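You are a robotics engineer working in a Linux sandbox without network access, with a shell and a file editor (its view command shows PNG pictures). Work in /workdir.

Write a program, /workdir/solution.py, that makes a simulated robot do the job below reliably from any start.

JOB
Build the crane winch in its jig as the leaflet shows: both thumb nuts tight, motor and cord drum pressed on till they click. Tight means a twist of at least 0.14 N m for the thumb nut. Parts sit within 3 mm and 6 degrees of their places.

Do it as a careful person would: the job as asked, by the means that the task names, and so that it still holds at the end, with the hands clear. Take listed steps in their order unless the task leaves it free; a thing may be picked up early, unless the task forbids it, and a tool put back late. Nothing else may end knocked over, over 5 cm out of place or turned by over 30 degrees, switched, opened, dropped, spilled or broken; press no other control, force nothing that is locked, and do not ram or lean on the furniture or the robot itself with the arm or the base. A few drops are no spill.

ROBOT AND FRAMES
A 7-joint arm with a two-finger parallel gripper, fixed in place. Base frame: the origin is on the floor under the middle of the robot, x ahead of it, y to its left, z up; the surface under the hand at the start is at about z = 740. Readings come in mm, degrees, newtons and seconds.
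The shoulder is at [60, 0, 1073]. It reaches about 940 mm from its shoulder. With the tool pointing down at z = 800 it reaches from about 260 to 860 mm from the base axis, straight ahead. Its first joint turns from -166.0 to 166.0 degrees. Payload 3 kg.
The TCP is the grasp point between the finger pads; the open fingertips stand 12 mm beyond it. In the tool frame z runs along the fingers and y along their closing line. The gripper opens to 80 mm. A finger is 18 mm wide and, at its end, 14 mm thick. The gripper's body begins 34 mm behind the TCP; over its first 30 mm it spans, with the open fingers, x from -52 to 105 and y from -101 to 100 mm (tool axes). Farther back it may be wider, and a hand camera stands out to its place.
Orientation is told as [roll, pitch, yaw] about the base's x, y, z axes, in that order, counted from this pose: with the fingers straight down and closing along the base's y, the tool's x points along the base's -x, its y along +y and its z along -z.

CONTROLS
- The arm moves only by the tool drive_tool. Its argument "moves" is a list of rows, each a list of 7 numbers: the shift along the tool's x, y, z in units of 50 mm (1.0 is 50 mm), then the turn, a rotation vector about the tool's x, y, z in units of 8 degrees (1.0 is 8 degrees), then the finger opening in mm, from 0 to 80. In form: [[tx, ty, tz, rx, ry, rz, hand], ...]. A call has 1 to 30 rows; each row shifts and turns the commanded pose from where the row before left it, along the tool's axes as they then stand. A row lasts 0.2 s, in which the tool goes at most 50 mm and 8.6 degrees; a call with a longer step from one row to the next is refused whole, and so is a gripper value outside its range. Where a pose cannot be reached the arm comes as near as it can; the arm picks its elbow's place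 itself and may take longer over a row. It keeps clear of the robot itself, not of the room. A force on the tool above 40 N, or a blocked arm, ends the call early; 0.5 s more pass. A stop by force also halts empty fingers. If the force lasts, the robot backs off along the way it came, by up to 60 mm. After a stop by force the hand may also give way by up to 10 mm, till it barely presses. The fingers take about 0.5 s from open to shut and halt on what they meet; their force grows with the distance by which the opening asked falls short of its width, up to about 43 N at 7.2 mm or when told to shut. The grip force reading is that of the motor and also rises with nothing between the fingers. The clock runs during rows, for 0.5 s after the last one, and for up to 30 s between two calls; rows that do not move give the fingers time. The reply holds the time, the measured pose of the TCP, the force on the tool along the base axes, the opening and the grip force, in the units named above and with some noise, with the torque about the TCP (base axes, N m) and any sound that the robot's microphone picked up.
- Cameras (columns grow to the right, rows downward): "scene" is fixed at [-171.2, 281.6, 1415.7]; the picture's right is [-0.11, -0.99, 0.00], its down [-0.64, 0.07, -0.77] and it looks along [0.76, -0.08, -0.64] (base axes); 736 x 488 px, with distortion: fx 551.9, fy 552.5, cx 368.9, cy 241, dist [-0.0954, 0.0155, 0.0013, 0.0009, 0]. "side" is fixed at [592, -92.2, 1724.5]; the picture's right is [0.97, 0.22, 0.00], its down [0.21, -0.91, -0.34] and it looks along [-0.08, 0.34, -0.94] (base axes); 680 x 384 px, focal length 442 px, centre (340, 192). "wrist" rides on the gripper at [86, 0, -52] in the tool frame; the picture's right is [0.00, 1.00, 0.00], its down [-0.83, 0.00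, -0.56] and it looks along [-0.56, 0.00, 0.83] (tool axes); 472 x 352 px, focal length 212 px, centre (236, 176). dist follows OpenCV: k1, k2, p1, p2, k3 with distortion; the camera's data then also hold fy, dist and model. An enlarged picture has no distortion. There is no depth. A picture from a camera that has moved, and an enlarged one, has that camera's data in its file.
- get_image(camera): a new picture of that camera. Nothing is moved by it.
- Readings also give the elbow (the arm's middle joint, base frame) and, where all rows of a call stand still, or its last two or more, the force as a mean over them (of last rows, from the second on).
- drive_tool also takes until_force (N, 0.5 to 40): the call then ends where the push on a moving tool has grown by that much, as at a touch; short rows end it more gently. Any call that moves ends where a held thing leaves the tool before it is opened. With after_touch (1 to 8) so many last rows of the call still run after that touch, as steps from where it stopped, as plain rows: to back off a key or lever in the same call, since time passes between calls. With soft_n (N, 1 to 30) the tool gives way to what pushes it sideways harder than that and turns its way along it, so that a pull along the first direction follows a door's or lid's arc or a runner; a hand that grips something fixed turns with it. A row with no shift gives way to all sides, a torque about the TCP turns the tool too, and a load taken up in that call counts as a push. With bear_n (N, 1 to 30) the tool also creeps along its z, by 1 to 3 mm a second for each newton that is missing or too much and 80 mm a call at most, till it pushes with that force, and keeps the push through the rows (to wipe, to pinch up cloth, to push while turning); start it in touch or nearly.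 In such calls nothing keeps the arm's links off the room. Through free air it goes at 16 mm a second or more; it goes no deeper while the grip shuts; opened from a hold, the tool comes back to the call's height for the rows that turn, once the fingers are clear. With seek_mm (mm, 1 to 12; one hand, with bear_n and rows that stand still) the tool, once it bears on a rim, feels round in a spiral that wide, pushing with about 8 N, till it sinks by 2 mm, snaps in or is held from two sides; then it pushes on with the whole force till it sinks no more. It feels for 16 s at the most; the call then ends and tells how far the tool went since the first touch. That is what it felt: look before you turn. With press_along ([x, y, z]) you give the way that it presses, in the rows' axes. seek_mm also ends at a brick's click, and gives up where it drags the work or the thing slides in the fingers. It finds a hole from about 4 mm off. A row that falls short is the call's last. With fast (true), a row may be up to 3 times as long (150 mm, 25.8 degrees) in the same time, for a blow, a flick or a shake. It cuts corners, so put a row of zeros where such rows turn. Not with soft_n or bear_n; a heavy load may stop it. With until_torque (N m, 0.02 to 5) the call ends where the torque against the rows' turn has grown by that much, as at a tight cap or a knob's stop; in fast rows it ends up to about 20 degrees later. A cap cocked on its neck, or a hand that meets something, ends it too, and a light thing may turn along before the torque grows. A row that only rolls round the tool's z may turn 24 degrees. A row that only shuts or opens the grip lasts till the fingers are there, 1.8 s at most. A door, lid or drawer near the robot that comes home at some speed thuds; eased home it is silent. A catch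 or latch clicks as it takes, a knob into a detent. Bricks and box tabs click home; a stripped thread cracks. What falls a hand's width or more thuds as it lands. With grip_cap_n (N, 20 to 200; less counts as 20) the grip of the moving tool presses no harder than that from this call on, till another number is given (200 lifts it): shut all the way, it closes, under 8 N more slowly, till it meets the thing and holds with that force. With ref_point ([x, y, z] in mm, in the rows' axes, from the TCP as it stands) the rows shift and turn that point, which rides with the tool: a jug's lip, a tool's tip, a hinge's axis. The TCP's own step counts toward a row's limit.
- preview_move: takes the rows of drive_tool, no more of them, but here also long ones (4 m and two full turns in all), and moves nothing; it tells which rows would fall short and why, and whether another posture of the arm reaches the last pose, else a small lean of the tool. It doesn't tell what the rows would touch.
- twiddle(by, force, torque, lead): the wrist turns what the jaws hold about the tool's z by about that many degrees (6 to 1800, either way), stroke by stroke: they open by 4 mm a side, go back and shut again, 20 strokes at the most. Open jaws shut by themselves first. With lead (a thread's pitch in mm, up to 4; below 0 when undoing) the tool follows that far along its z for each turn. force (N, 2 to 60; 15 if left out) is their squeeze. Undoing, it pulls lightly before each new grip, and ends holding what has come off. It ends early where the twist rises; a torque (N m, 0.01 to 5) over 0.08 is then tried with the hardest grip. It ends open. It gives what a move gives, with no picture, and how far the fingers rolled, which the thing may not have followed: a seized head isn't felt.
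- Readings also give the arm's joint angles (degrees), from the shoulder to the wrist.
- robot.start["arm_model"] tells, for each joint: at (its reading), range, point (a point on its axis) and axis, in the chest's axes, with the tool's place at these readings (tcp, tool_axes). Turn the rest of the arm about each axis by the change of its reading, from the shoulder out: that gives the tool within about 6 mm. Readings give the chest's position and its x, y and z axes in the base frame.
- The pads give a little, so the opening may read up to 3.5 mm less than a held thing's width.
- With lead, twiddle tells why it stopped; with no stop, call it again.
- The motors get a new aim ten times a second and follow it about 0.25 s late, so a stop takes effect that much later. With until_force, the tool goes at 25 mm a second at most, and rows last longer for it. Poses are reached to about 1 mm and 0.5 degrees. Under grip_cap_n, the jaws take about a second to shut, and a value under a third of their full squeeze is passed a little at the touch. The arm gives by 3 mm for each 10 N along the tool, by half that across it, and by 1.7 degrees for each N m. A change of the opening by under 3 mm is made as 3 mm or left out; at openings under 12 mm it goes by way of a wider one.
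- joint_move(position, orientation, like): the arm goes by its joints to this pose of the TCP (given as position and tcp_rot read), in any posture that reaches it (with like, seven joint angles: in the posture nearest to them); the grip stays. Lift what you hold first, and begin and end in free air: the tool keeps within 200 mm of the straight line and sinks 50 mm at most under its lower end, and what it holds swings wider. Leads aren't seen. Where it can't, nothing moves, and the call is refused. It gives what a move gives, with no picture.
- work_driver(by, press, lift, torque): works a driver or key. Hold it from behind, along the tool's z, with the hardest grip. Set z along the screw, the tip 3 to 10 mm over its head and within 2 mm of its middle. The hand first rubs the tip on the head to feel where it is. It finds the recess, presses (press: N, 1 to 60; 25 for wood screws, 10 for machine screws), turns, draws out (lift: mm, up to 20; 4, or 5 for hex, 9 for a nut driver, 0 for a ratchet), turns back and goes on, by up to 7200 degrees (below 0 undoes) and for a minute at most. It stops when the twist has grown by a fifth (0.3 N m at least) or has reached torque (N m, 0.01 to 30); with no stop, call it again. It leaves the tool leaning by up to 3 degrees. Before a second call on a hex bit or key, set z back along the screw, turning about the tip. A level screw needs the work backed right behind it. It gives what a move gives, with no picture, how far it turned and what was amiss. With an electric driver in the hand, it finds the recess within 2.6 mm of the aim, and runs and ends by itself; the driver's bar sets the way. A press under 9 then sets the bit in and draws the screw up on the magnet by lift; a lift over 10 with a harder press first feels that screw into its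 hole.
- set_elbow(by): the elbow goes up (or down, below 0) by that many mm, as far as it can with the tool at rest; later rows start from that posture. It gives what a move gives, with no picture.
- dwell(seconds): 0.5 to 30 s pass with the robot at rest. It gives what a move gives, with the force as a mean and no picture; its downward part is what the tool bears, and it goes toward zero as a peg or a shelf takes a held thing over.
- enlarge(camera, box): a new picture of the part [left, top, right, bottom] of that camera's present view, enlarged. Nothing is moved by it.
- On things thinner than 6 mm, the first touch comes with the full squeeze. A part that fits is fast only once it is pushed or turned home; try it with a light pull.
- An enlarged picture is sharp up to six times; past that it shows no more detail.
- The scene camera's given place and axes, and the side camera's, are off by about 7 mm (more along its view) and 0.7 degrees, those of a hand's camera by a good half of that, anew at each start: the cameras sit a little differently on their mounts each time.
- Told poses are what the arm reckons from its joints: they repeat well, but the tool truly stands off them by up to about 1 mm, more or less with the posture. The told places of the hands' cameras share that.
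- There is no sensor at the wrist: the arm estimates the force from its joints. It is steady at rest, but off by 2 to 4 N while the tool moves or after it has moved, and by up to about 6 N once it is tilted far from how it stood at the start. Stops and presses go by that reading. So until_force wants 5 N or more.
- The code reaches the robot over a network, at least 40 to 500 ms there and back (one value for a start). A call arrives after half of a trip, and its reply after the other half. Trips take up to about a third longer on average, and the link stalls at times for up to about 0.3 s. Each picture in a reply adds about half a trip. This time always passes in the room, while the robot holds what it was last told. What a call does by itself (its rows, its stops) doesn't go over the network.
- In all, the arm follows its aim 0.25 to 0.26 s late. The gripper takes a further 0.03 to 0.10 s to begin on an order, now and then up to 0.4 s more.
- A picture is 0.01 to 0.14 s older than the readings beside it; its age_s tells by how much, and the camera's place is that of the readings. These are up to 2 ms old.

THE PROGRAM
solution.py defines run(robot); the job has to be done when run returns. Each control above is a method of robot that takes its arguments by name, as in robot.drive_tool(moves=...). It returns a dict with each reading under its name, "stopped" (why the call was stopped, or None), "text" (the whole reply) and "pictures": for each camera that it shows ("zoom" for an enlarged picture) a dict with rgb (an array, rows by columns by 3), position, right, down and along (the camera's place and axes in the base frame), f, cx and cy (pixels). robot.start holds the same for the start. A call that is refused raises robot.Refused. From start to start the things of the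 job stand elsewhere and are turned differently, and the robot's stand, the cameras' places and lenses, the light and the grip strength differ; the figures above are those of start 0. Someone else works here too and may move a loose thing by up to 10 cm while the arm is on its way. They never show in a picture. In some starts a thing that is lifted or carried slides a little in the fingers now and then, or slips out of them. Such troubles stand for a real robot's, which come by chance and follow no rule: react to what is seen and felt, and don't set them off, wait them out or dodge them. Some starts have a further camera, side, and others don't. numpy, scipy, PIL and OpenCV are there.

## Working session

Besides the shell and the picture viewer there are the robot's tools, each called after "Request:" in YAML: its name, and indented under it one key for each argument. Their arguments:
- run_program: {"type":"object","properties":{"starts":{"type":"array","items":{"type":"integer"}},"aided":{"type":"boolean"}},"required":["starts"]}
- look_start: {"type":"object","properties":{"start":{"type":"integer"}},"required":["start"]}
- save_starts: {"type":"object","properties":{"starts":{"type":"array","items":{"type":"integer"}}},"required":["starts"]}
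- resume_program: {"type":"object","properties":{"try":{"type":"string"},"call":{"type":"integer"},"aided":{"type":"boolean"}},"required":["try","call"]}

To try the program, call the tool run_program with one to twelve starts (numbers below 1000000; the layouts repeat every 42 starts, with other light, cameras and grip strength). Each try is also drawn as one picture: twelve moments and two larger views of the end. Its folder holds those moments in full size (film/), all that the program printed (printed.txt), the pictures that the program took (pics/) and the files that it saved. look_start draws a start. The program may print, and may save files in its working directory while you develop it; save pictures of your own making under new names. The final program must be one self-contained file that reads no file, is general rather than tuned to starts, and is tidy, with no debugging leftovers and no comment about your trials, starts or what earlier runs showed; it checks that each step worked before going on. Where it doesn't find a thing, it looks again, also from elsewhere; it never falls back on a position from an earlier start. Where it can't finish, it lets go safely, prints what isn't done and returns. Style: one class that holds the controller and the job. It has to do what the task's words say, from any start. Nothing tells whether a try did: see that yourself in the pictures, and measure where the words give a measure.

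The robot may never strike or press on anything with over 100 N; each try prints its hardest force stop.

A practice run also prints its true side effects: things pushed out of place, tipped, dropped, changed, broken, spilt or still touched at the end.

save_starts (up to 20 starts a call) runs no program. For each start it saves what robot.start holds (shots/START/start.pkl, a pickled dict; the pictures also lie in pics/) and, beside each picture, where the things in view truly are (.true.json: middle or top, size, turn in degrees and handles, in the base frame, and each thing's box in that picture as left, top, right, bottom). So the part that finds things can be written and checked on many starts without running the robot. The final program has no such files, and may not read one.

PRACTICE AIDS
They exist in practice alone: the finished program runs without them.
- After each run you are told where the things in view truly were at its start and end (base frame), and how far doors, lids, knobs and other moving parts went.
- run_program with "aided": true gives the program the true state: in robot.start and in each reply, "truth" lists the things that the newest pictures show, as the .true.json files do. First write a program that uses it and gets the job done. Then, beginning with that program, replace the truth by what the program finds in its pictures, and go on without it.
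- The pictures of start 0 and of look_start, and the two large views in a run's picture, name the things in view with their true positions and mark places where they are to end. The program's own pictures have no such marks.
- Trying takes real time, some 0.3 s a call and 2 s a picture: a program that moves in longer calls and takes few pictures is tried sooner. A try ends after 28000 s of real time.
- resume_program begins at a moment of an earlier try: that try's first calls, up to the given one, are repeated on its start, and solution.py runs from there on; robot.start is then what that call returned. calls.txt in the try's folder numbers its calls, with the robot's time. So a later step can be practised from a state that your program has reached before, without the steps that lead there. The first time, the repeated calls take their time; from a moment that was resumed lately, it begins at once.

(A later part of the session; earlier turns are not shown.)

```bash
cd /workdir && wc -l src/*.py && cat dev/mk.sh
```

```text
  175 src/a_geo.py
   93 src/b_parts.py
  125 src/c_arm.py
  187 src/d_vision.py
  129 src/e_survey.py
  143 src/f_handle.py
  141 src/g_seat.py
   42 src/h_job.py
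    3 src/z_run.py
 1038 total
#!/bin/bash
# usage: mk.sh exp.py  -> solution.py = sources + hooks + experiment ; mk.sh final -> sources only
cd /workdir
if [ "$1" = final ]; then cat src/[a-z]_*.py > solution.py; else cat src/[a-y]_*.py dev/hooks.py $1 > solution.py; fi
python -m pyflakes solution.py 2>/dev/null | grep -v 'redefinition\|imported but' ; python -m py_compile solution.py
```

```bash
cd /workdir && cat src/a_geo.py src/b_parts.py
```

```text
"""Builds the crane winch in its jig.

Parts are spotted by colour, measured by fitting their edges in the wrist camera's pictures,
and set in place by touch. Lengths are in mm, angles in degrees, poses are 4 x 4 matrices.
The hand's frame has its origin at the TCP, z up the fingers and y along their closing line;
the wrist camera looks along its x.
"""
from collections import namedtuple
from itertools import product

import cv2
import numpy as np
from numpy.linalg import inv, norm
from scipy.optimize import least_squares
from scipy.spatial.transform import Rotation

Box = namedtuple("Box", "x0 x1 y0 y1 z0 z1 edges", defaults=["tbv"])
Rod = namedtuple("Rod", "x y r z0 z1 edges teeth tip flat", defaults=["tbv", 0, 0, 99])
Picture = namedtuple("Picture", "camera f centre image hand width")
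Grip = namedtuple("Grip", "x tip yaws width cost", defaults=[0])


def twist(v):
    """The pose made of a shift v[:3] and a rotation vector v[3:]."""
    pose = np.eye(4)
    pose[:3, :3] = Rotation.from_rotvec(np.radians(v[3:6])).as_matrix()
    pose[:3, 3] = v[:3]
    return pose


def untwist(pose):
    return np.r_[pose[:3, 3], np.degrees(Rotation.from_matrix(pose[:3, :3]).as_rotvec())]


def frame(x=0.0, y=0.0, z=0.0, yaw=0.0):
    return twist([x, y, z, 0.0, 0.0, yaw])


def lean(pitch, roll=0.0):
    return twist([0.0, 0.0, 0.0, roll, pitch, 0.0])


def raised(pose, by):
    return frame(z=by) @ pose


def apply(pose, points):
    return np.asarray(points, float) @ pose[:3, :3].T + pose[:3, 3]


def wrap(angle):
    return (angle + 180) % 360 - 180


def yaw_of(pose):
    return np.degrees(np.arctan2(pose[1, 0] - pose[0, 1], pose[0, 0] + pose[1, 1]))


def tilt_of(pose):
    return np.degrees(np.arccos(np.clip(pose[2, 2], -1, 1)))


def ring(x, y, r, z):
    return Rod(x, y, r, z, z, "t")


def outline(shape, step, eye=None):
    """Points and directions along the top (t), bottom (b) and upright (v) edges of a shape."""
    points, along = [], []

    def line(a, b):
        a, b = np.array(a, float), np.array(b, float)
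        length = norm(b - a)
        trim = min(0.2, 2.0 / length)
        s = np.linspace(trim, 1 - trim, int(min(length / step, 40)) + 2)
        points.append(a + s[:, None] * (b - a))
        along.append(np.tile((b - a) / length, (len(s), 1)))

    for s in shape:
        levels = [z for z, key in ((s.z1, "t"), (s.z0, "b")) if key in s.edges or eye is None]
        if isinstance(s, Box):
            corners = [(s.x0, s.y0), (s.x1, s.y0), (s.x1, s.y1), (s.x0, s.y1)]
            for a, b in zip(corners, corners[1:] + corners[:1]):
                for z in levels:
                    line((*a, z), (*b, z))
                if "v" in s.edges:
                    line((*a, s.z0), (*a, s.z1))
            continue
        if s.teeth:
            a = (np.arange(s.teeth)[:, None] + (-0.14, 0.14, 0.33, 0.67)).ravel() * 2 * np.pi / s.teeth
            r = np.tile((s.tip, s.tip, s.r, s.r), s.teeth)
            for z, every in ((s.z1, 1), (s.z0, 4)):
                corners = np.c_[s.x + r * np.cos(a), s.y + r * np.sin(a), np.full(len(a), z)]
                sides = (np.roll(corners, -1, 0) - corners)[::every]
                points.append(corners[::every] + sides / 2)
                along.append(sides / norm(sides, axis=1, keepdims=True))
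            continue
        a = np.linspace(0, 2 * np.pi, int(np.clip(2 * np.pi * s.r / step, 12, 120)), endpoint=False)
        y = np.clip(s.r * np.sin(a), -s.flat, s.flat)
        for z in levels:
            points.append(np.c_[s.x + s.r * np.cos(a), s.y + y, np.full(len(a), z)])
            along.append(np.c_[-np.sin(a), np.cos(a) * (np.abs(y) < s.flat), np.zeros(len(a))])
        if "v" not in s.edges:
            continue
        sides = np.arange(4) * np.pi / 2
        if eye is not None:
            dx, dy = eye[0] - s.x, eye[1] - s.y
            if np.hypot(dx, dy) < 2 * s.r:
                continue
            sides = np.arctan2(dy, dx) + np.array([-1, 1]) * np.arccos(s.r / np.hypot(dx, dy))
        for b in sides:
            y = np.clip(s.r * np.sin(b), -s.flat, s.flat)
            foot = (s.x + np.sign(np.cos(b)) * np.sqrt(max(s.r ** 2 - y ** 2, 0)), s.y + y)
            line((*foot, s.z0), (*foot, s.z1))
    return np.vstack(points), np.vstack(along)


def hidden(shape, eye, points, grow):
    """Tells which points the shape, grown by so many mm, hides from the eye."""
    ray = eye - points
    ray[np.abs(ray) < 1e-9] = 1e-9
    out = np.zeros(len(points), bool)
    for s in shape:
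        if s.z1 == s.z0:
            continue
        slabs = [(2, s.z0, s.z1)]
        near, far = np.zeros(len(points)), np.ones(len(points))
        if isinstance(s, Box):
            slabs += [(0, s.x0, s.x1), (1, s.y0, s.y1)]
        else:
            slabs.append((1, s.y - s.flat, s.y + s.flat))
            o = points[:, :2] - (s.x, s.y)
            a, b = (ray[:, :2] ** 2).sum(1), (o * ray[:, :2]).sum(1)
            root = np.sqrt(np.maximum(b * b - a * ((o ** 2).sum(1) - (s.r + grow) ** 2), 0))
            near, far = np.maximum(near, (-b - root) / a), np.minimum(far, (-b + root) / a)
        for k, low, high in slabs:
            t0, t1 = (low - grow - points[:, k]) / ray[:, k], (high + grow - points[:, k]) / ray[:, k]
            near, far = np.maximum(near, np.minimum(t0, t1)), np.minimum(far, np.maximum(t0, t1))
        out |= near < far
    return out


def distance(shape, points):
    """How far the nearest point is from the shape; below zero where it is inside."""
    nearest = np.inf
    for s in shape:
        up = np.abs(points[:, 2] - (s.z0 + s.z1) / 2) - (s.z1 - s.z0) / 2
        if isinstance(s, Box):
            out = np.c_[np.abs(points[:, 0] - (s.x0 + s.x1) / 2) - (s.x1 - s.x0) / 2,
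                        np.abs(points[:, 1] - (s.y0 + s.y1) / 2) - (s.y1 - s.y0) / 2, up]
        else:
            out = np.c_[np.hypot(points[:, 0] - s.x, points[:, 1] - s.y) - s.r, up]
        gaps = norm(np.maximum(out, 0), axis=1) + np.minimum(out.max(1), 0)
        nearest = min(nearest, gaps.min(initial=np.inf))
    return nearest


def mirrored(*boxes):
    """The boxes and their mirror images across y = 0."""
    return [b for box in boxes for b in (box, box._replace(y0=-box.y1, y1=-box.y0))]


def fingers(width, bulge=0.0):
    half = width / 2
    return mirrored(Box(-9, 9, half - bulge, half + 14.5, -12, 9), Box(-10.5, 10.5, half + 1, half + 27, 8, 40))


def shaft(length):
    return [Rod(0, 0, 2, 0.7, length - 0.7), Rod(0, 0, 1.3, 0, length, "t")]


def gear(teeth, root, tip, z0, z1):
    return [Rod(0, 0, root, z0, z1, "", teeth, tip), Rod(0, 0, 4.5, 0, 19.7), ring(0, 0, 2.15, 19.7)]


# The hand without its fingers: palm, connector, camera and wrist.
PALM = [Box(-26, 26, -101, 101, 34, 100), Box(22, 52, -22, 22, 42, 100), Box(-110, -74, -20, 20, 40, 90),
        Box(-90, 0, -25, 25, 60, 100), Rod(0, 0, 60, 100, 330)]
MOUNT = frame(-86.38, 0, 51.0) @ lean(-34.22) @ frame(yaw=90) @ lean(0, 180)
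VIEW = np.array([472, 352])
FOCUS = 211.7
SHOULDER = np.array([60.0, 0.0, 1073.0])
TOOL_AXES = np.array([-1, 1, -1, -1, 1, -1])
TABLE = 740.0

BOSSES = (-20, 4, 30)
STUDS = (-67, 67)
SOCKET = -40.6
SHAPES = {
    "jig": [Box(-99.8, 99.8, -45.8, 45.8, 0, 10, "t"), Box(76.9, 82.3, -20, 20, 10, 17),
            *mirrored(Box(56.2, 72.2, 28.7, 34.1, 10, 17), Box(-72.2, -56.2, 28.7, 34.1, 10, 17),
                      Box(-82.3, -76.9, 8, 24, 10, 17))],
    "tray": [Box(-99.7, 99.7, -47.8, 47.8, 0, 6, "tb"), Rod(68, 27.5, 9.8, 6, 16.4),
             *(Rod(x, 30.5, 5.9, 6, 16.4) for x in (-75, -30, 15))],
    "case": [Box(-76.1, 76.1, -28, 28, 0, 3.2, "b"), Box(-73.6, 73.6, -25.5, 25.5, 0, 3.2, "t"),
             *mirrored(Box(-76.1, 76.1, 25.5, 28, 0, 13, "t")),
             Box(-76.1, -73.6, -28, 28, 0, 13, "t"), Box(73.6, 76.1, -28, 28, 0, 13, "t"),
             Box(-86, -76.1, -6.5, 6.5, 0, 4.2),
             *(s for x in BOSSES for s in (Rod(x, 0, 5.8, 3.2, 11.8), ring(x, 0, 2.1, 11.8))),
             *(s for x in STUDS for s in (Rod(x, 0, 5.6, 3.2, 32.7), Rod(x, 0, 2.5, 32.7, 45.8, "tv")))],
    "bridge": [Box(-76.1, 76.1, -17.1, 17.1, 0, 3, "tb"), ring(SOCKET, 0, 4.1, 3),
               *mirrored(Box(-26, 10, 14.6, 17.1, 3, 12.3, "tv"), Box(-51.3, -29.9, 8.2, 10, 3, 13, "tb")),
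               Box(-53.1, -51.3, -10, 10, 3, 13), Box(-29.9, -28.1, -10, 10, 3, 13),
               *(ring(x, 0, 2.25, 3) for x in BOSSES), *(ring(x, 0, 2.8, 3) for x in STUDS)],
    "left shaft": shaft(35),
    "middle shaft": shaft(35),
    "long shaft": shaft(58),
    "red gear": gear(40, 19.0, 21.05, 3.05, 7.6),
    "green gear": gear(36, 17.0, 19.05, 9.1, 13.6),
    "white gear": gear(56, 17.5, 18.8, 14.9, 19.45),
    "left nut": [Rod(0, 0, 6, 0.5, 5.2, "bv"), Rod(0, 0, 9.4, 5.2, 14, "", 24, 10.17), ring(0, 0, 2.77, 14)],
    "motor": [Rod(0, 0, 10, 9.7, 33.7, flat=7.55), Rod(0, 0, 4.9, 33.7, 36, "t"), ring(0, 0, 1, 37.1),
              Rod(0, 0, 3.5, 0, 9.7, "v")],
    "spacer": [Rod(0, 0, 7, 0.2, 7.9), ring(0, 0, 2.25, 7.9)],
    "drum": [Rod(0, 0, 15, 0, 3), Rod(0, 0, 10.7, 3, 16.8, "bv"), Rod(0, 0, 15, 16.8, 20),
             ring(0, 0, 7.1, 20), Rod(0, 0, 5, 20, 24, "t")],
}
SHAPES["right nut"] = SHAPES["left nut"]
CLOUDS = {name: outline(shape, 4)[0] for name, shape in SHAPES.items()}
LEAFLET_SLOPE = np.tan(np.radians(28))

# Colours as log(R/G), log(B/G) and log brightness, all relative to the green mat.
MAT_TINT = (-0.22, -0.19)
COLOURS = {"mat": (0, 0, 0), "yellow": (0.5, -1.3, 0.2), "brass": (0.42, -0.66, 0.2), "orange": (0.8, -0.6, 0.1),
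           "red": (1.4, 0, -0.2), "green": (-0.7, -0.5, -0.2), "blue": (-0.29, 0.73, -0.2),
           "grey": (0.24, 0.15, 0.3), "black": (0.24, 0.15, -1.07)}

# How things look on the mat: colour, half length, half width, height of what is seen.
LOOKS = {"jig": ("grey", 100, 46, 8), "tray": ("black", 100, 48, 5), "case": ("yellow", 77, 29, 8),
         "bridge": ("yellow", 76, 17, 3), "drum": ("blue", 15, 15, 15), "spacer": ("orange", 6, 6, 5),
         "left nut": ("brass", 9, 9, 10), "right nut": ("brass", 9, 9, 10)}

TRAY_SLOTS = {"left shaft": frame(15, 30.5, 6), "middle shaft": frame(-30, 30.5, 6),
              "long shaft": frame(-75, 30.5, 6), "red gear": frame(0, -20, 6), "green gear": frame(65, -20, 6),
              "white gear": frame(-65, -20, 6), "motor": frame(68, 27.5, 8)}

# The steps in the leaflet's order: each part's seat in the case (the case's is in the jig), how far above
# its seat it first meets something, and how far above it may stay under a light push.
SEATS = {"case": (frame(0, 0, 10), 7, 2), "left shaft": (frame(-20, 0, 3.2), 8.6, 2),
         "middle shaft": (frame(4, 0, 3.2), 8.6, 2), "long shaft": (frame(30, 0, 3.2), 8.6, 2),
         "red gear": (frame(30, 0, 11.8), 49.4, 2), "green gear": (frame(4, 0, 11.8), 26.4, 2),
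         "white gear": (frame(-20, 0, 11.8), 26.4, 2), "bridge": (frame(0, 0, 32.7), 28.5, 2.5),
         "left nut": (frame(-67, 0, 35.7), 10.1, 7.5), "right nut": (frame(67, 0, 35.7), 10.1, 7.5),
         "motor": (frame(SOCKET, 0, 26.6), 9.8, 6), "spacer": (frame(30, 0, 35.7), 25.5, 2.5),
         "drum": (frame(30, 0, 45), 16.2, 5)}
STROKE = 200
PITCH = 0.8
# The twists in N m at which a nut's last strokes stop; a weak grip slips before the higher one.
TWISTS = (0.3, 0.3, 0.3, 0.17, 0.17, 0.17)
KEYED = ("case", "bridge", "motor")
PRESSED = ("motor", "drum")
NUTS = ("left nut", "right nut")
PECKS = ((0, 0), (0.9, 0), (-0.9, 0), (0, 0.9), (0, -0.9), (0, 0), (1.9, 0), (-1.9, 0), (1.1, 1.2), (-1.1, -1.2),
         (1.1, -1.2), (-1.1, 1.2), (3, 0), (-3, 0))
AXLES = {"red gear": "long shaft", "green gear": "middle shaft", "white gear": "left shaft", "bridge": "long shaft",
         "spacer": "long shaft", "drum": "long shaft"}

# Grips: where along the part, the fingertips' height over its foot, the hand's yaws, the width held.
ANY_YAW = range(0, 360, 15)
GRIPS = {"case": [Grip(0, 1.8, (0, 180), 56), Grip(-67, 15, ANY_YAW, 11.2, 8), Grip(67, 15, ANY_YAW, 11.2, 8)],
         "left shaft": [Grip(0, 19, ANY_YAW, 4)], "middle shaft": [Grip(0, 19, ANY_YAW, 4)],
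         "long shaft": [Grip(0, 36, ANY_YAW, 4)], "red gear": [Grip(0, 9, ANY_YAW, 9)],
         "green gear": [Grip(0, 3.5, ANY_YAW, 36)], "white gear": [Grip(0, 7, ANY_YAW, 36)],
         "bridge": [Grip(-7, 1.5, (0, 180), 34.2), Grip(SOCKET, 4.5, (90, 270), 25, 8)],
         "left nut": [Grip(0, 2, ANY_YAW, 19.7)], "right nut": [Grip(0, 2, ANY_YAW, 19.7)],
         "motor": [Grip(0, 21, (0, 180), 15.2)], "spacer": [Grip(0, 1.5, ANY_YAW, 14)],
         "drum": [Grip(0, 2, ANY_YAW, 30)]}
```

```bash
cd /workdir && cat src/c_arm.py src/d_vision.py
```

```text
class WinchBuilder:
    def __init__(self, robot):
        self.robot = robot
        self.random = np.random.default_rng(0)
        self.mount_error = np.eye(4)
        self.floor = self.spare = frame(z=TABLE)
        self.leaflet = np.zeros((0, 3))
        self.pose = {}
        self.on_tray = list(TRAY_SLOTS)
        self.built = []
        self.held = None
        self.taken = self.in_hand = np.eye(4)
        self.opening = 80.0
        self.grip_width = 0.0
        self.clicked = False
        self.read(robot.start)
        self.aim = self.hand

    # ------------------------------------------------------------------ the arm

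    def read(self, reply):
        self.hand = frame(*reply["position"])
        self.hand[:3, :3] = Rotation.from_euler("xyz", reply["tcp_rot"], degrees=True).as_matrix()
        self.width = reply["width"]
        self.torque = reply["torque"][2]
        self.clicked |= any(sound in str(reply.get("heard")) for sound in ("click", "snap"))
        return reply

    @staticmethod
    def azimuth(hand):
        return np.degrees(np.arctan2(hand[1, 3] - SHOULDER[1], hand[0, 3] - SHOULDER[0]))

    def wrist(self, hand):
        """The last joint's angle from the middle of its range."""
        return wrap(self.azimuth(hand) - yaw_of(hand) + 45)

    def strain(self, hand):
        """The cost of a pose for the arm: small where it is easy, infinite where it is out of reach."""
        flange = apply(hand, (0, 0, 207)) - SHOULDER
        out = flange - hand[:3, 2] * (flange @ hand[:3, 2])
        stretch, turn = norm(flange - 88 * out / norm(out)), abs(self.wrist(hand))
        if stretch > 710 or turn > 142 or np.hypot(*flange[:2]) < 215:
            return np.inf
        return (max(stretch - 675, 0) / 15) ** 2 + (max(turn - 110, 0) / 20) ** 2

    def line(self, start, goal, step):
        """Poses from start to goal, turning the way that keeps the wrist within its range."""
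        turn = wrap(self.azimuth(goal) - self.azimuth(start)) - self.wrist(goal) + self.wrist(start)
        first, last = (untwist(frame(yaw=-yaw_of(start) - t) @ p)[3:] for t, p in ((0, start), (turn, goal)))
        shift = goal[:3, 3] - start[:3, 3]
        count = int(max(1, np.ceil(norm(shift) / step), np.ceil((abs(turn) + norm(last - first)) / 8)))
        return [frame(*(start[:3, 3] + k * shift), yaw_of(start) + k * turn)
                @ twist([0, 0, 0, *(first + k * (last - first))]) for k in np.arange(1, count + 1) / count]

    def row(self, motion):
        return [*map(float, motion * TOOL_AXES / (50, 50, 50, 8, 8, 8)), float(self.opening)]

    def run_rows(self, rows, goal, **options):
        """Runs rows that lead to the goal. Tells whether they got through without a stop."""
        stopped = any(self.read(self.robot.drive_tool(moves=rows[k:k + 30], **options))["stopped"]
                      for k in range(0, len(rows), 30))
        miss = untwist(inv(goal) @ self.hand)
        self.aim = self.hand if stopped or norm(miss[:3]) > 2 or norm(miss[3:]) > 1 else goal
        return not stopped

    def drive(self, *goals, step=40.0, rest=2, **options):
        """Goes through the goals in straight lines. Tells whether it got through without a stop."""
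        poses = [self.aim]
        for goal in goals:
            poses += self.line(poses[-1], goal, step)
        poses += poses[-1:] * rest
        return self.run_rows([self.row(untwist(inv(a) @ b)) for a, b in zip(poses, poses[1:])], poses[-1], **options)

    def touch(self, *goals, force=6.0, step=1.5):
        """Goes slowly through the goals. Tells whether it met something."""
        return not self.drive(*goals, step=step, rest=1, until_force=force)

    def settle(self, target, offset, within):
        """Brings a point of the hand over the target; a short hop frees the joints from their friction."""
        for _ in range(2):
            miss = (target - apply(self.hand, offset))[:2]
            if norm(miss) < within:
                return
            goal = frame(*miss) @ self.aim
            self.drive(raised(goal, 4), goal, step=2)

    def set_fingers(self, opening):
        self.opening = float(np.clip(opening, 0, 80))
        self.drive(rest=3)

    # ------------------------------------------------------------------ keeping clear of things

    def obstacles(self, *but):
        names = [name for name in self.pose if name != self.held and name not in but]
        return np.vstack([self.leaflet, *map(self.points_of, names)])

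    def clearance(self, hand, opening, points):
        """The gap between the hand and the points, or between its body and the table."""
        near = points[norm(points[:, :2] - hand[:2, 3], axis=1) < 170 + 5 * tilt_of(hand)]
        corners = [c for box in PALM[:3] for c in product(box[0:2], box[2:4], box[4:5])]
        return min(distance(PALM + fingers(opening), apply(inv(hand), near)),
                   apply(hand, corners)[:, 2].min() - self.floor[2, 3])

    def travel(self, goal):
        """Goes up, across and down, no higher than it takes to pass over everything."""
        points = self.obstacles()
        opening = self.width if self.held else max(self.width, self.opening)

        def clear(hand):
            load = distance(SHAPES[self.held], apply(inv(hand @ self.in_hand), points)) if self.held else np.inf
            return min(self.clearance(hand, opening, points), load) > 9

        height = max(self.aim[2, 3], goal[2, 3])
        route = [raised(self.aim, height - self.aim[2, 3]), raised(goal, height - goal[2, 3])]
        for _ in range(20):
            if all(map(clear, self.line(*route, 15))):
                break
            route = [raised(pose, 10) for pose in route]
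        ends = [self.aim, *route, goal]
        goals = [b for a, b in zip(ends, ends[1:]) if norm(a - b) > 1e-6]
        arrived = self.drive(*goals, step=25 if self.held else 40)
        if arrived and self.aim is self.hand:
            arrived = self.drive(goal, step=20)
        return arrived and norm(goal[:3, 3] - self.hand[:3, 3]) < 10

    # ------------------------------------------------------------------ pictures

    def picture(self, points=None):
        """A wrist picture, enlarged about these points where some are given."""
        low, size = np.zeros(2), VIEW * 1.0
        if points is not None:
            seen = apply(inv(self.hand @ MOUNT @ self.mount_error), points)
            uv = np.clip(VIEW / 2 + FOCUS * seen[:, :2] / np.maximum(seen[:, 2:], 10), 0, VIEW)
            size = VIEW * np.clip(((np.ptp(uv, axis=0) + 30) / VIEW).max(), 1 / 5, 1)
            low = np.clip((uv.min(0) + uv.max(0) - size) / 2, 0, VIEW - size)
        reply = self.robot.enlarge(camera="wrist", box=[float(v) for v in (*low, *(low + size))])
        return self.develop(reply["pictures"]["zoom"])

    def develop(self, shot):
        camera = np.eye(4)
        camera[:3, :3] = Rotation.from_matrix(np.c_[shot["right"], shot["down"], shot["along"]]).as_matrix()
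        camera[:3, 3] = shot["position"]
        image = cv2.GaussianBlur(shot["rgb"].astype(np.float32), (0, 0), 0.8)
        return Picture(camera, shot["f"], np.array([shot["cx"], shot["cy"]]) - 0.5, image, self.hand, self.width)

    def project(self, picture, points):
        seen = apply(inv(picture.camera @ self.mount_error), points)
        return picture.centre + picture.f * seen[:, :2] / np.maximum(seen[:, 2:], 1)

    def points_of(self, name):
        return apply(self.pose[name], CLOUDS[name])

    # ------------------------------------------------------------------ spotting things by colour

    def labels(self, picture, blanked=()):
        """For each pixel the number of the nearest colour; 255 on the fingers and on blanked things."""
        log = np.log(picture.image + 4)
        tint = np.dstack([log[..., 0] - log[..., 1], log[..., 2] - log[..., 1], log.mean(2)])
        mat = np.array([*MAT_TINT, 0])
        for reach in (0.14, 0.08):
            near = norm(tint[..., :2] - mat[:2], axis=2) < reach
            if near.sum() > 500:
                mat = np.median(tint[near], axis=0)
        gaps = [(((tint - mat - colour) * (1, 1, 0.2)) ** 2).sum(2) for colour in COLOURS.values()]
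        labels = np.argmin(gaps, axis=0).astype(np.uint8)
        blanks = [self.points_of(name) for name in blanked]
        if picture.width is not None:
            blanks += [apply(picture.hand, outline([box], 5)[0]) for box in fingers(picture.width, 4)]
        for points in blanks:
            hull = cv2.convexHull(np.clip(self.project(picture, points), -1e4, 1e4).astype(np.int32))
            cv2.fillConvexPoly(labels, hull, 255)
            cv2.polylines(labels, [hull], True, 255, 3)
        return labels

    def chart(self, picture, labels, plane, cell=2.0, cells=500):
        """The labels as they lie in a plane, in a square of cells about the plane's origin."""
        ticks = (np.arange(cells) - cells / 2) * cell
        grid = np.stack([*np.meshgrid(ticks, ticks), np.zeros((cells, cells))], -1).reshape(-1, 3)
        uv = np.clip(self.project(picture, apply(plane, grid)), -10, 1e4).astype(np.float32)
        return cv2.remap(labels, uv.reshape(cells, cells, 2), None, cv2.INTER_NEAREST, borderValue=255)

    @staticmethod
    def mat_in(chart):
        """The largest patch of the mat's colour."""
        patches = cv2.morphologyEx((chart == 0).astype(np.uint8), cv2.MORPH_OPEN, np.ones((3, 3)))
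        count, numbers, stats, _ = cv2.connectedComponentsWithStats(patches, connectivity=4)
        return numbers == 1 + stats[1:, cv2.CC_STAT_AREA].argmax() if count > 1 else patches > 0

    def spots(self, name, picture, blanked=()):
        """Places where a patch of the thing's colour and size lies on the mat, as (score, pose)."""
        colour, length, breadth, height = LOOKS[name]
        chart = self.chart(picture, self.labels(picture, blanked), raised(self.floor, height))
        match = np.float32(chart == list(COLOURS).index(colour))
        inner = match - 0.5 * np.float32(chart == 0)
        outer = np.float32(chart == 0) + 0.6 * np.float32(chart == 255) - match
        gap = 2 + height / 2
        x, y = np.meshgrid(*[2.0 * np.arange(-(length + 30) // 2, (length + 30) // 2 + 1)] * 2)
        yaws = np.arange(0, 180, 4) if length > breadth else [0]
        scores = []
        for yaw in np.radians(yaws):
            u, v = x * np.cos(yaw) + y * np.sin(yaw), y * np.cos(yaw) - x * np.sin(yaw)
            out = np.maximum(abs(u) - length, abs(v) - breadth) if length > breadth else np.hypot(x, y) - length
            body, border = np.float32(out < 0), np.float32((out > gap) & (out < gap + 8))
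            scores.append(cv2.filter2D(inner, -1, body / body.sum()) + cv2.filter2D(outer, -1, border / border.sum()))
        best, turn, found = np.max(scores, axis=0), np.argmax(scores, axis=0), []
        while len(found) < 4 and best.max() > 1.15:
            row, column = np.unravel_index(best.argmax(), best.shape)
            place = frame(2 * column - len(best), 2 * row - len(best), 0, yaws[turn[row, column]])
            found.append((float(best.max()), self.floor @ place))
            cv2.circle(best, (int(column), int(row)), int(length * 0.6 + 4), 0, -1)
        return found

    # ------------------------------------------------------------------ measuring things by their edges

    def edges(self, picture, body, others, pivot):
        """The body's visible edge points: pixels, normals, and how they move with the pivot."""
        camera = picture.camera @ self.mount_error
        eye, points, ahead = camera[:3, 3], [], []
        for shape, pose in body:
            step = 5 * norm(pose[:3, 3] - eye) / picture.f
            p, along = outline(shape, step, apply(inv(pose), eye))
            points.append(apply(pose, p))
            ahead.append(apply(pose, p + 0.01 * along))
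        points, ahead = np.vstack(points), np.vstack(ahead)
        uv = self.project(picture, points)
        tangent = self.project(picture, ahead) - uv
        seen = apply(inv(camera), points)
        scale = picture.f / np.maximum(seen[:, 2], 1)
        keep = (uv > 4).all(1) & (uv < VIEW - 5).all(1) & (norm(tangent, axis=1) > 0.0025 * scale)
        screens = [(*b, -0.05) for b in body] + [(*o, 0.7) for o in others]
        for shape, pose, grow in screens + [(fingers(picture.width, 0 if self.held else 1.5), picture.hand, 0.5)]:
            keep[keep] = ~hidden(shape, apply(inv(pose), eye), apply(inv(pose), points[keep]), grow)
        points, uv, tangent, seen, scale = (a[keep] for a in (points, uv, tangent, seen, scale))
        normal = tangent[:, ::-1] * (-1, 1) / norm(tangent, axis=1, keepdims=True)
        flow = scale[:, None, None] * np.dstack([np.tile(np.eye(2), (len(uv), 1, 1)), -seen[:, :2] / seen[:, 2:]])
        local = flow @ camera[:3, :3].T @ pivot[:3, :3]
        slope = np.dstack([local, np.radians(np.cross(apply(inv(pivot), points)[:, None], local))])
        return uv, normal, slope, scale

    @staticmethod
    def edge_maps(image):
        """How clearly each pixel lies on an edge, for eight directions of the edge's normal."""
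        gx, gy = (cv2.Sobel(image, -1, *order, scale=1 / 8) for order in ((1, 0), (0, 1)))
        xx, xy, yy = (gx * gx).sum(2), (gx * gy).sum(2), (gy * gy).sum(2)
        maps = []
        for a in np.arange(8) * np.pi / 8:
            power = np.float32(xx * np.cos(a) ** 2 + xy * np.sin(2 * a) + yy * np.sin(a) ** 2)
            maps.append(power / (power + 25) * (power / (xx + yy + 1e-3)) ** 3)
        return maps

    def hunt(self, picture, uv, normal, slope, spread):
        """The shift within the spread that lays most edge points on edges, by annealed sampling."""
        chosen = self.random.permutation(len(uv))[:350]
        uv, normal, slope = uv[chosen], normal[chosen], slope[chosen] * spread
        way = np.round(np.arctan2(normal[:, 1], normal[:, 0]) * 8 / np.pi).astype(int) % 8
        maps, travel = self.edge_maps(picture.image), np.sqrt((slope ** 2).sum(1).mean(0))
        tries = self.random.normal(size=(3000, 6))
        for blur in np.geomspace(max(travel.max() / 6, 1), 1, 5):
            field = np.array([cv2.GaussianBlur(m, (0, 0), blur) for m in maps])
            at = np.clip(np.rint(uv[..., None] + slope @ tries.T), 0, VIEW[:, None] - 1).astype(np.int16)
            scores = field[way[:, None], at[:, 1], at[:, 0]].mean(0) * (1 - 0.004 * (tries ** 2).sum(1))
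            best = tries[np.argsort(-scores)[:100]]
            jitter = np.minimum(1.2 * blur / np.maximum(travel, 1e-6), 0.7)
            tries = np.vstack([best, np.repeat(best, 14, 0) + jitter * self.random.normal(size=(1400, 6))])
        return best[0] * spread

    @staticmethod
    def nearest_edges(image, uv, normal, reach):
        """For each point the offset along its normal to the likeliest edge, and that edge's clarity."""
        steps = np.arange(-np.ceil(reach) - 2, np.ceil(reach) + 2.1, 0.5)
        profile = 0
        for aside in (-1.5, 0, 1.5):
            at = (uv + aside * normal[:, ::-1] * (1, -1))[:, None] + steps[:, None] * normal[:, None]
            profile += cv2.remap(image, np.float32(at), None, cv2.INTER_CUBIC, borderMode=cv2.BORDER_REPLICATE)
        slope = norm(profile[:, 2:] - profile[:, :-2], axis=2) / 3
        left, middle, right, steps = slope[:, :-2], slope[:, 1:-1], slope[:, 2:], steps[2:-2]
        merit = (middle > left) * (middle >= right) * np.sqrt(middle) * np.exp(-(steps / reach) ** 2)
        at = np.arange(len(uv)), merit.argmax(1)
        offset = steps[at[1]] + 0.25 * (left - right)[at] / np.minimum((left - 2 * middle + right)[at], -1e-6)
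        return np.where(merit[at] > 0, offset, 0), (merit[at] > 0) * middle[at] ** 2 / (middle[at] ** 2 + 25)

    def fit(self, body, pictures, spread, pivot, others=()):
        """Lays a body, a list of (shape, pose), on its edges in the pictures.

        It may shift along and turn about the pivot's axes by about the spread.
        Returns the motion and the share of its edges that were found.
        """
        spread = np.maximum(spread, 1e-4)
        shift, motion, support = np.zeros(6), np.eye(4), 0.0
        for reach in (None, 3, 3, 2, 1.5):
            moved = [(shape, motion @ pose) for shape, pose in body]
            views = [(p, *self.edges(p, moved, others, motion @ pivot)) for p in pictures]
            views = [view for view in views if len(view[1]) >= 12]
            if not views:
                return np.eye(4), 0.0
            if reach is None:
                shift = self.hunt(*views[-1][:4], spread)
            else:
                rows = [(np.einsum("ni,nij->nj", normal, slope), min(1, 30 / len(uv)) / (0.09 + (0.12 * scale) ** 2),
                         *self.nearest_edges(p.image, uv, normal, reach)) for p, uv, normal, slope, scale in views]
                slope, trust, offset, clarity = map(np.concatenate, zip(*rows))
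                step = np.zeros(6)
                for _ in range(6):
                    agree = clarity / (1 + ((offset - slope @ step) / (0.5 * reach)) ** 2) ** 2
                    weighted = slope.T * trust * agree
                    step = np.linalg.solve(weighted @ slope + np.diag(spread ** -2),
                                           weighted @ offset - shift / spread ** 2)
                shift = shift + step
                support = float((clarity * (np.abs(offset - slope @ step) < 1)).mean())
            motion = pivot @ twist(shift) @ inv(pivot)
        return motion, support
```

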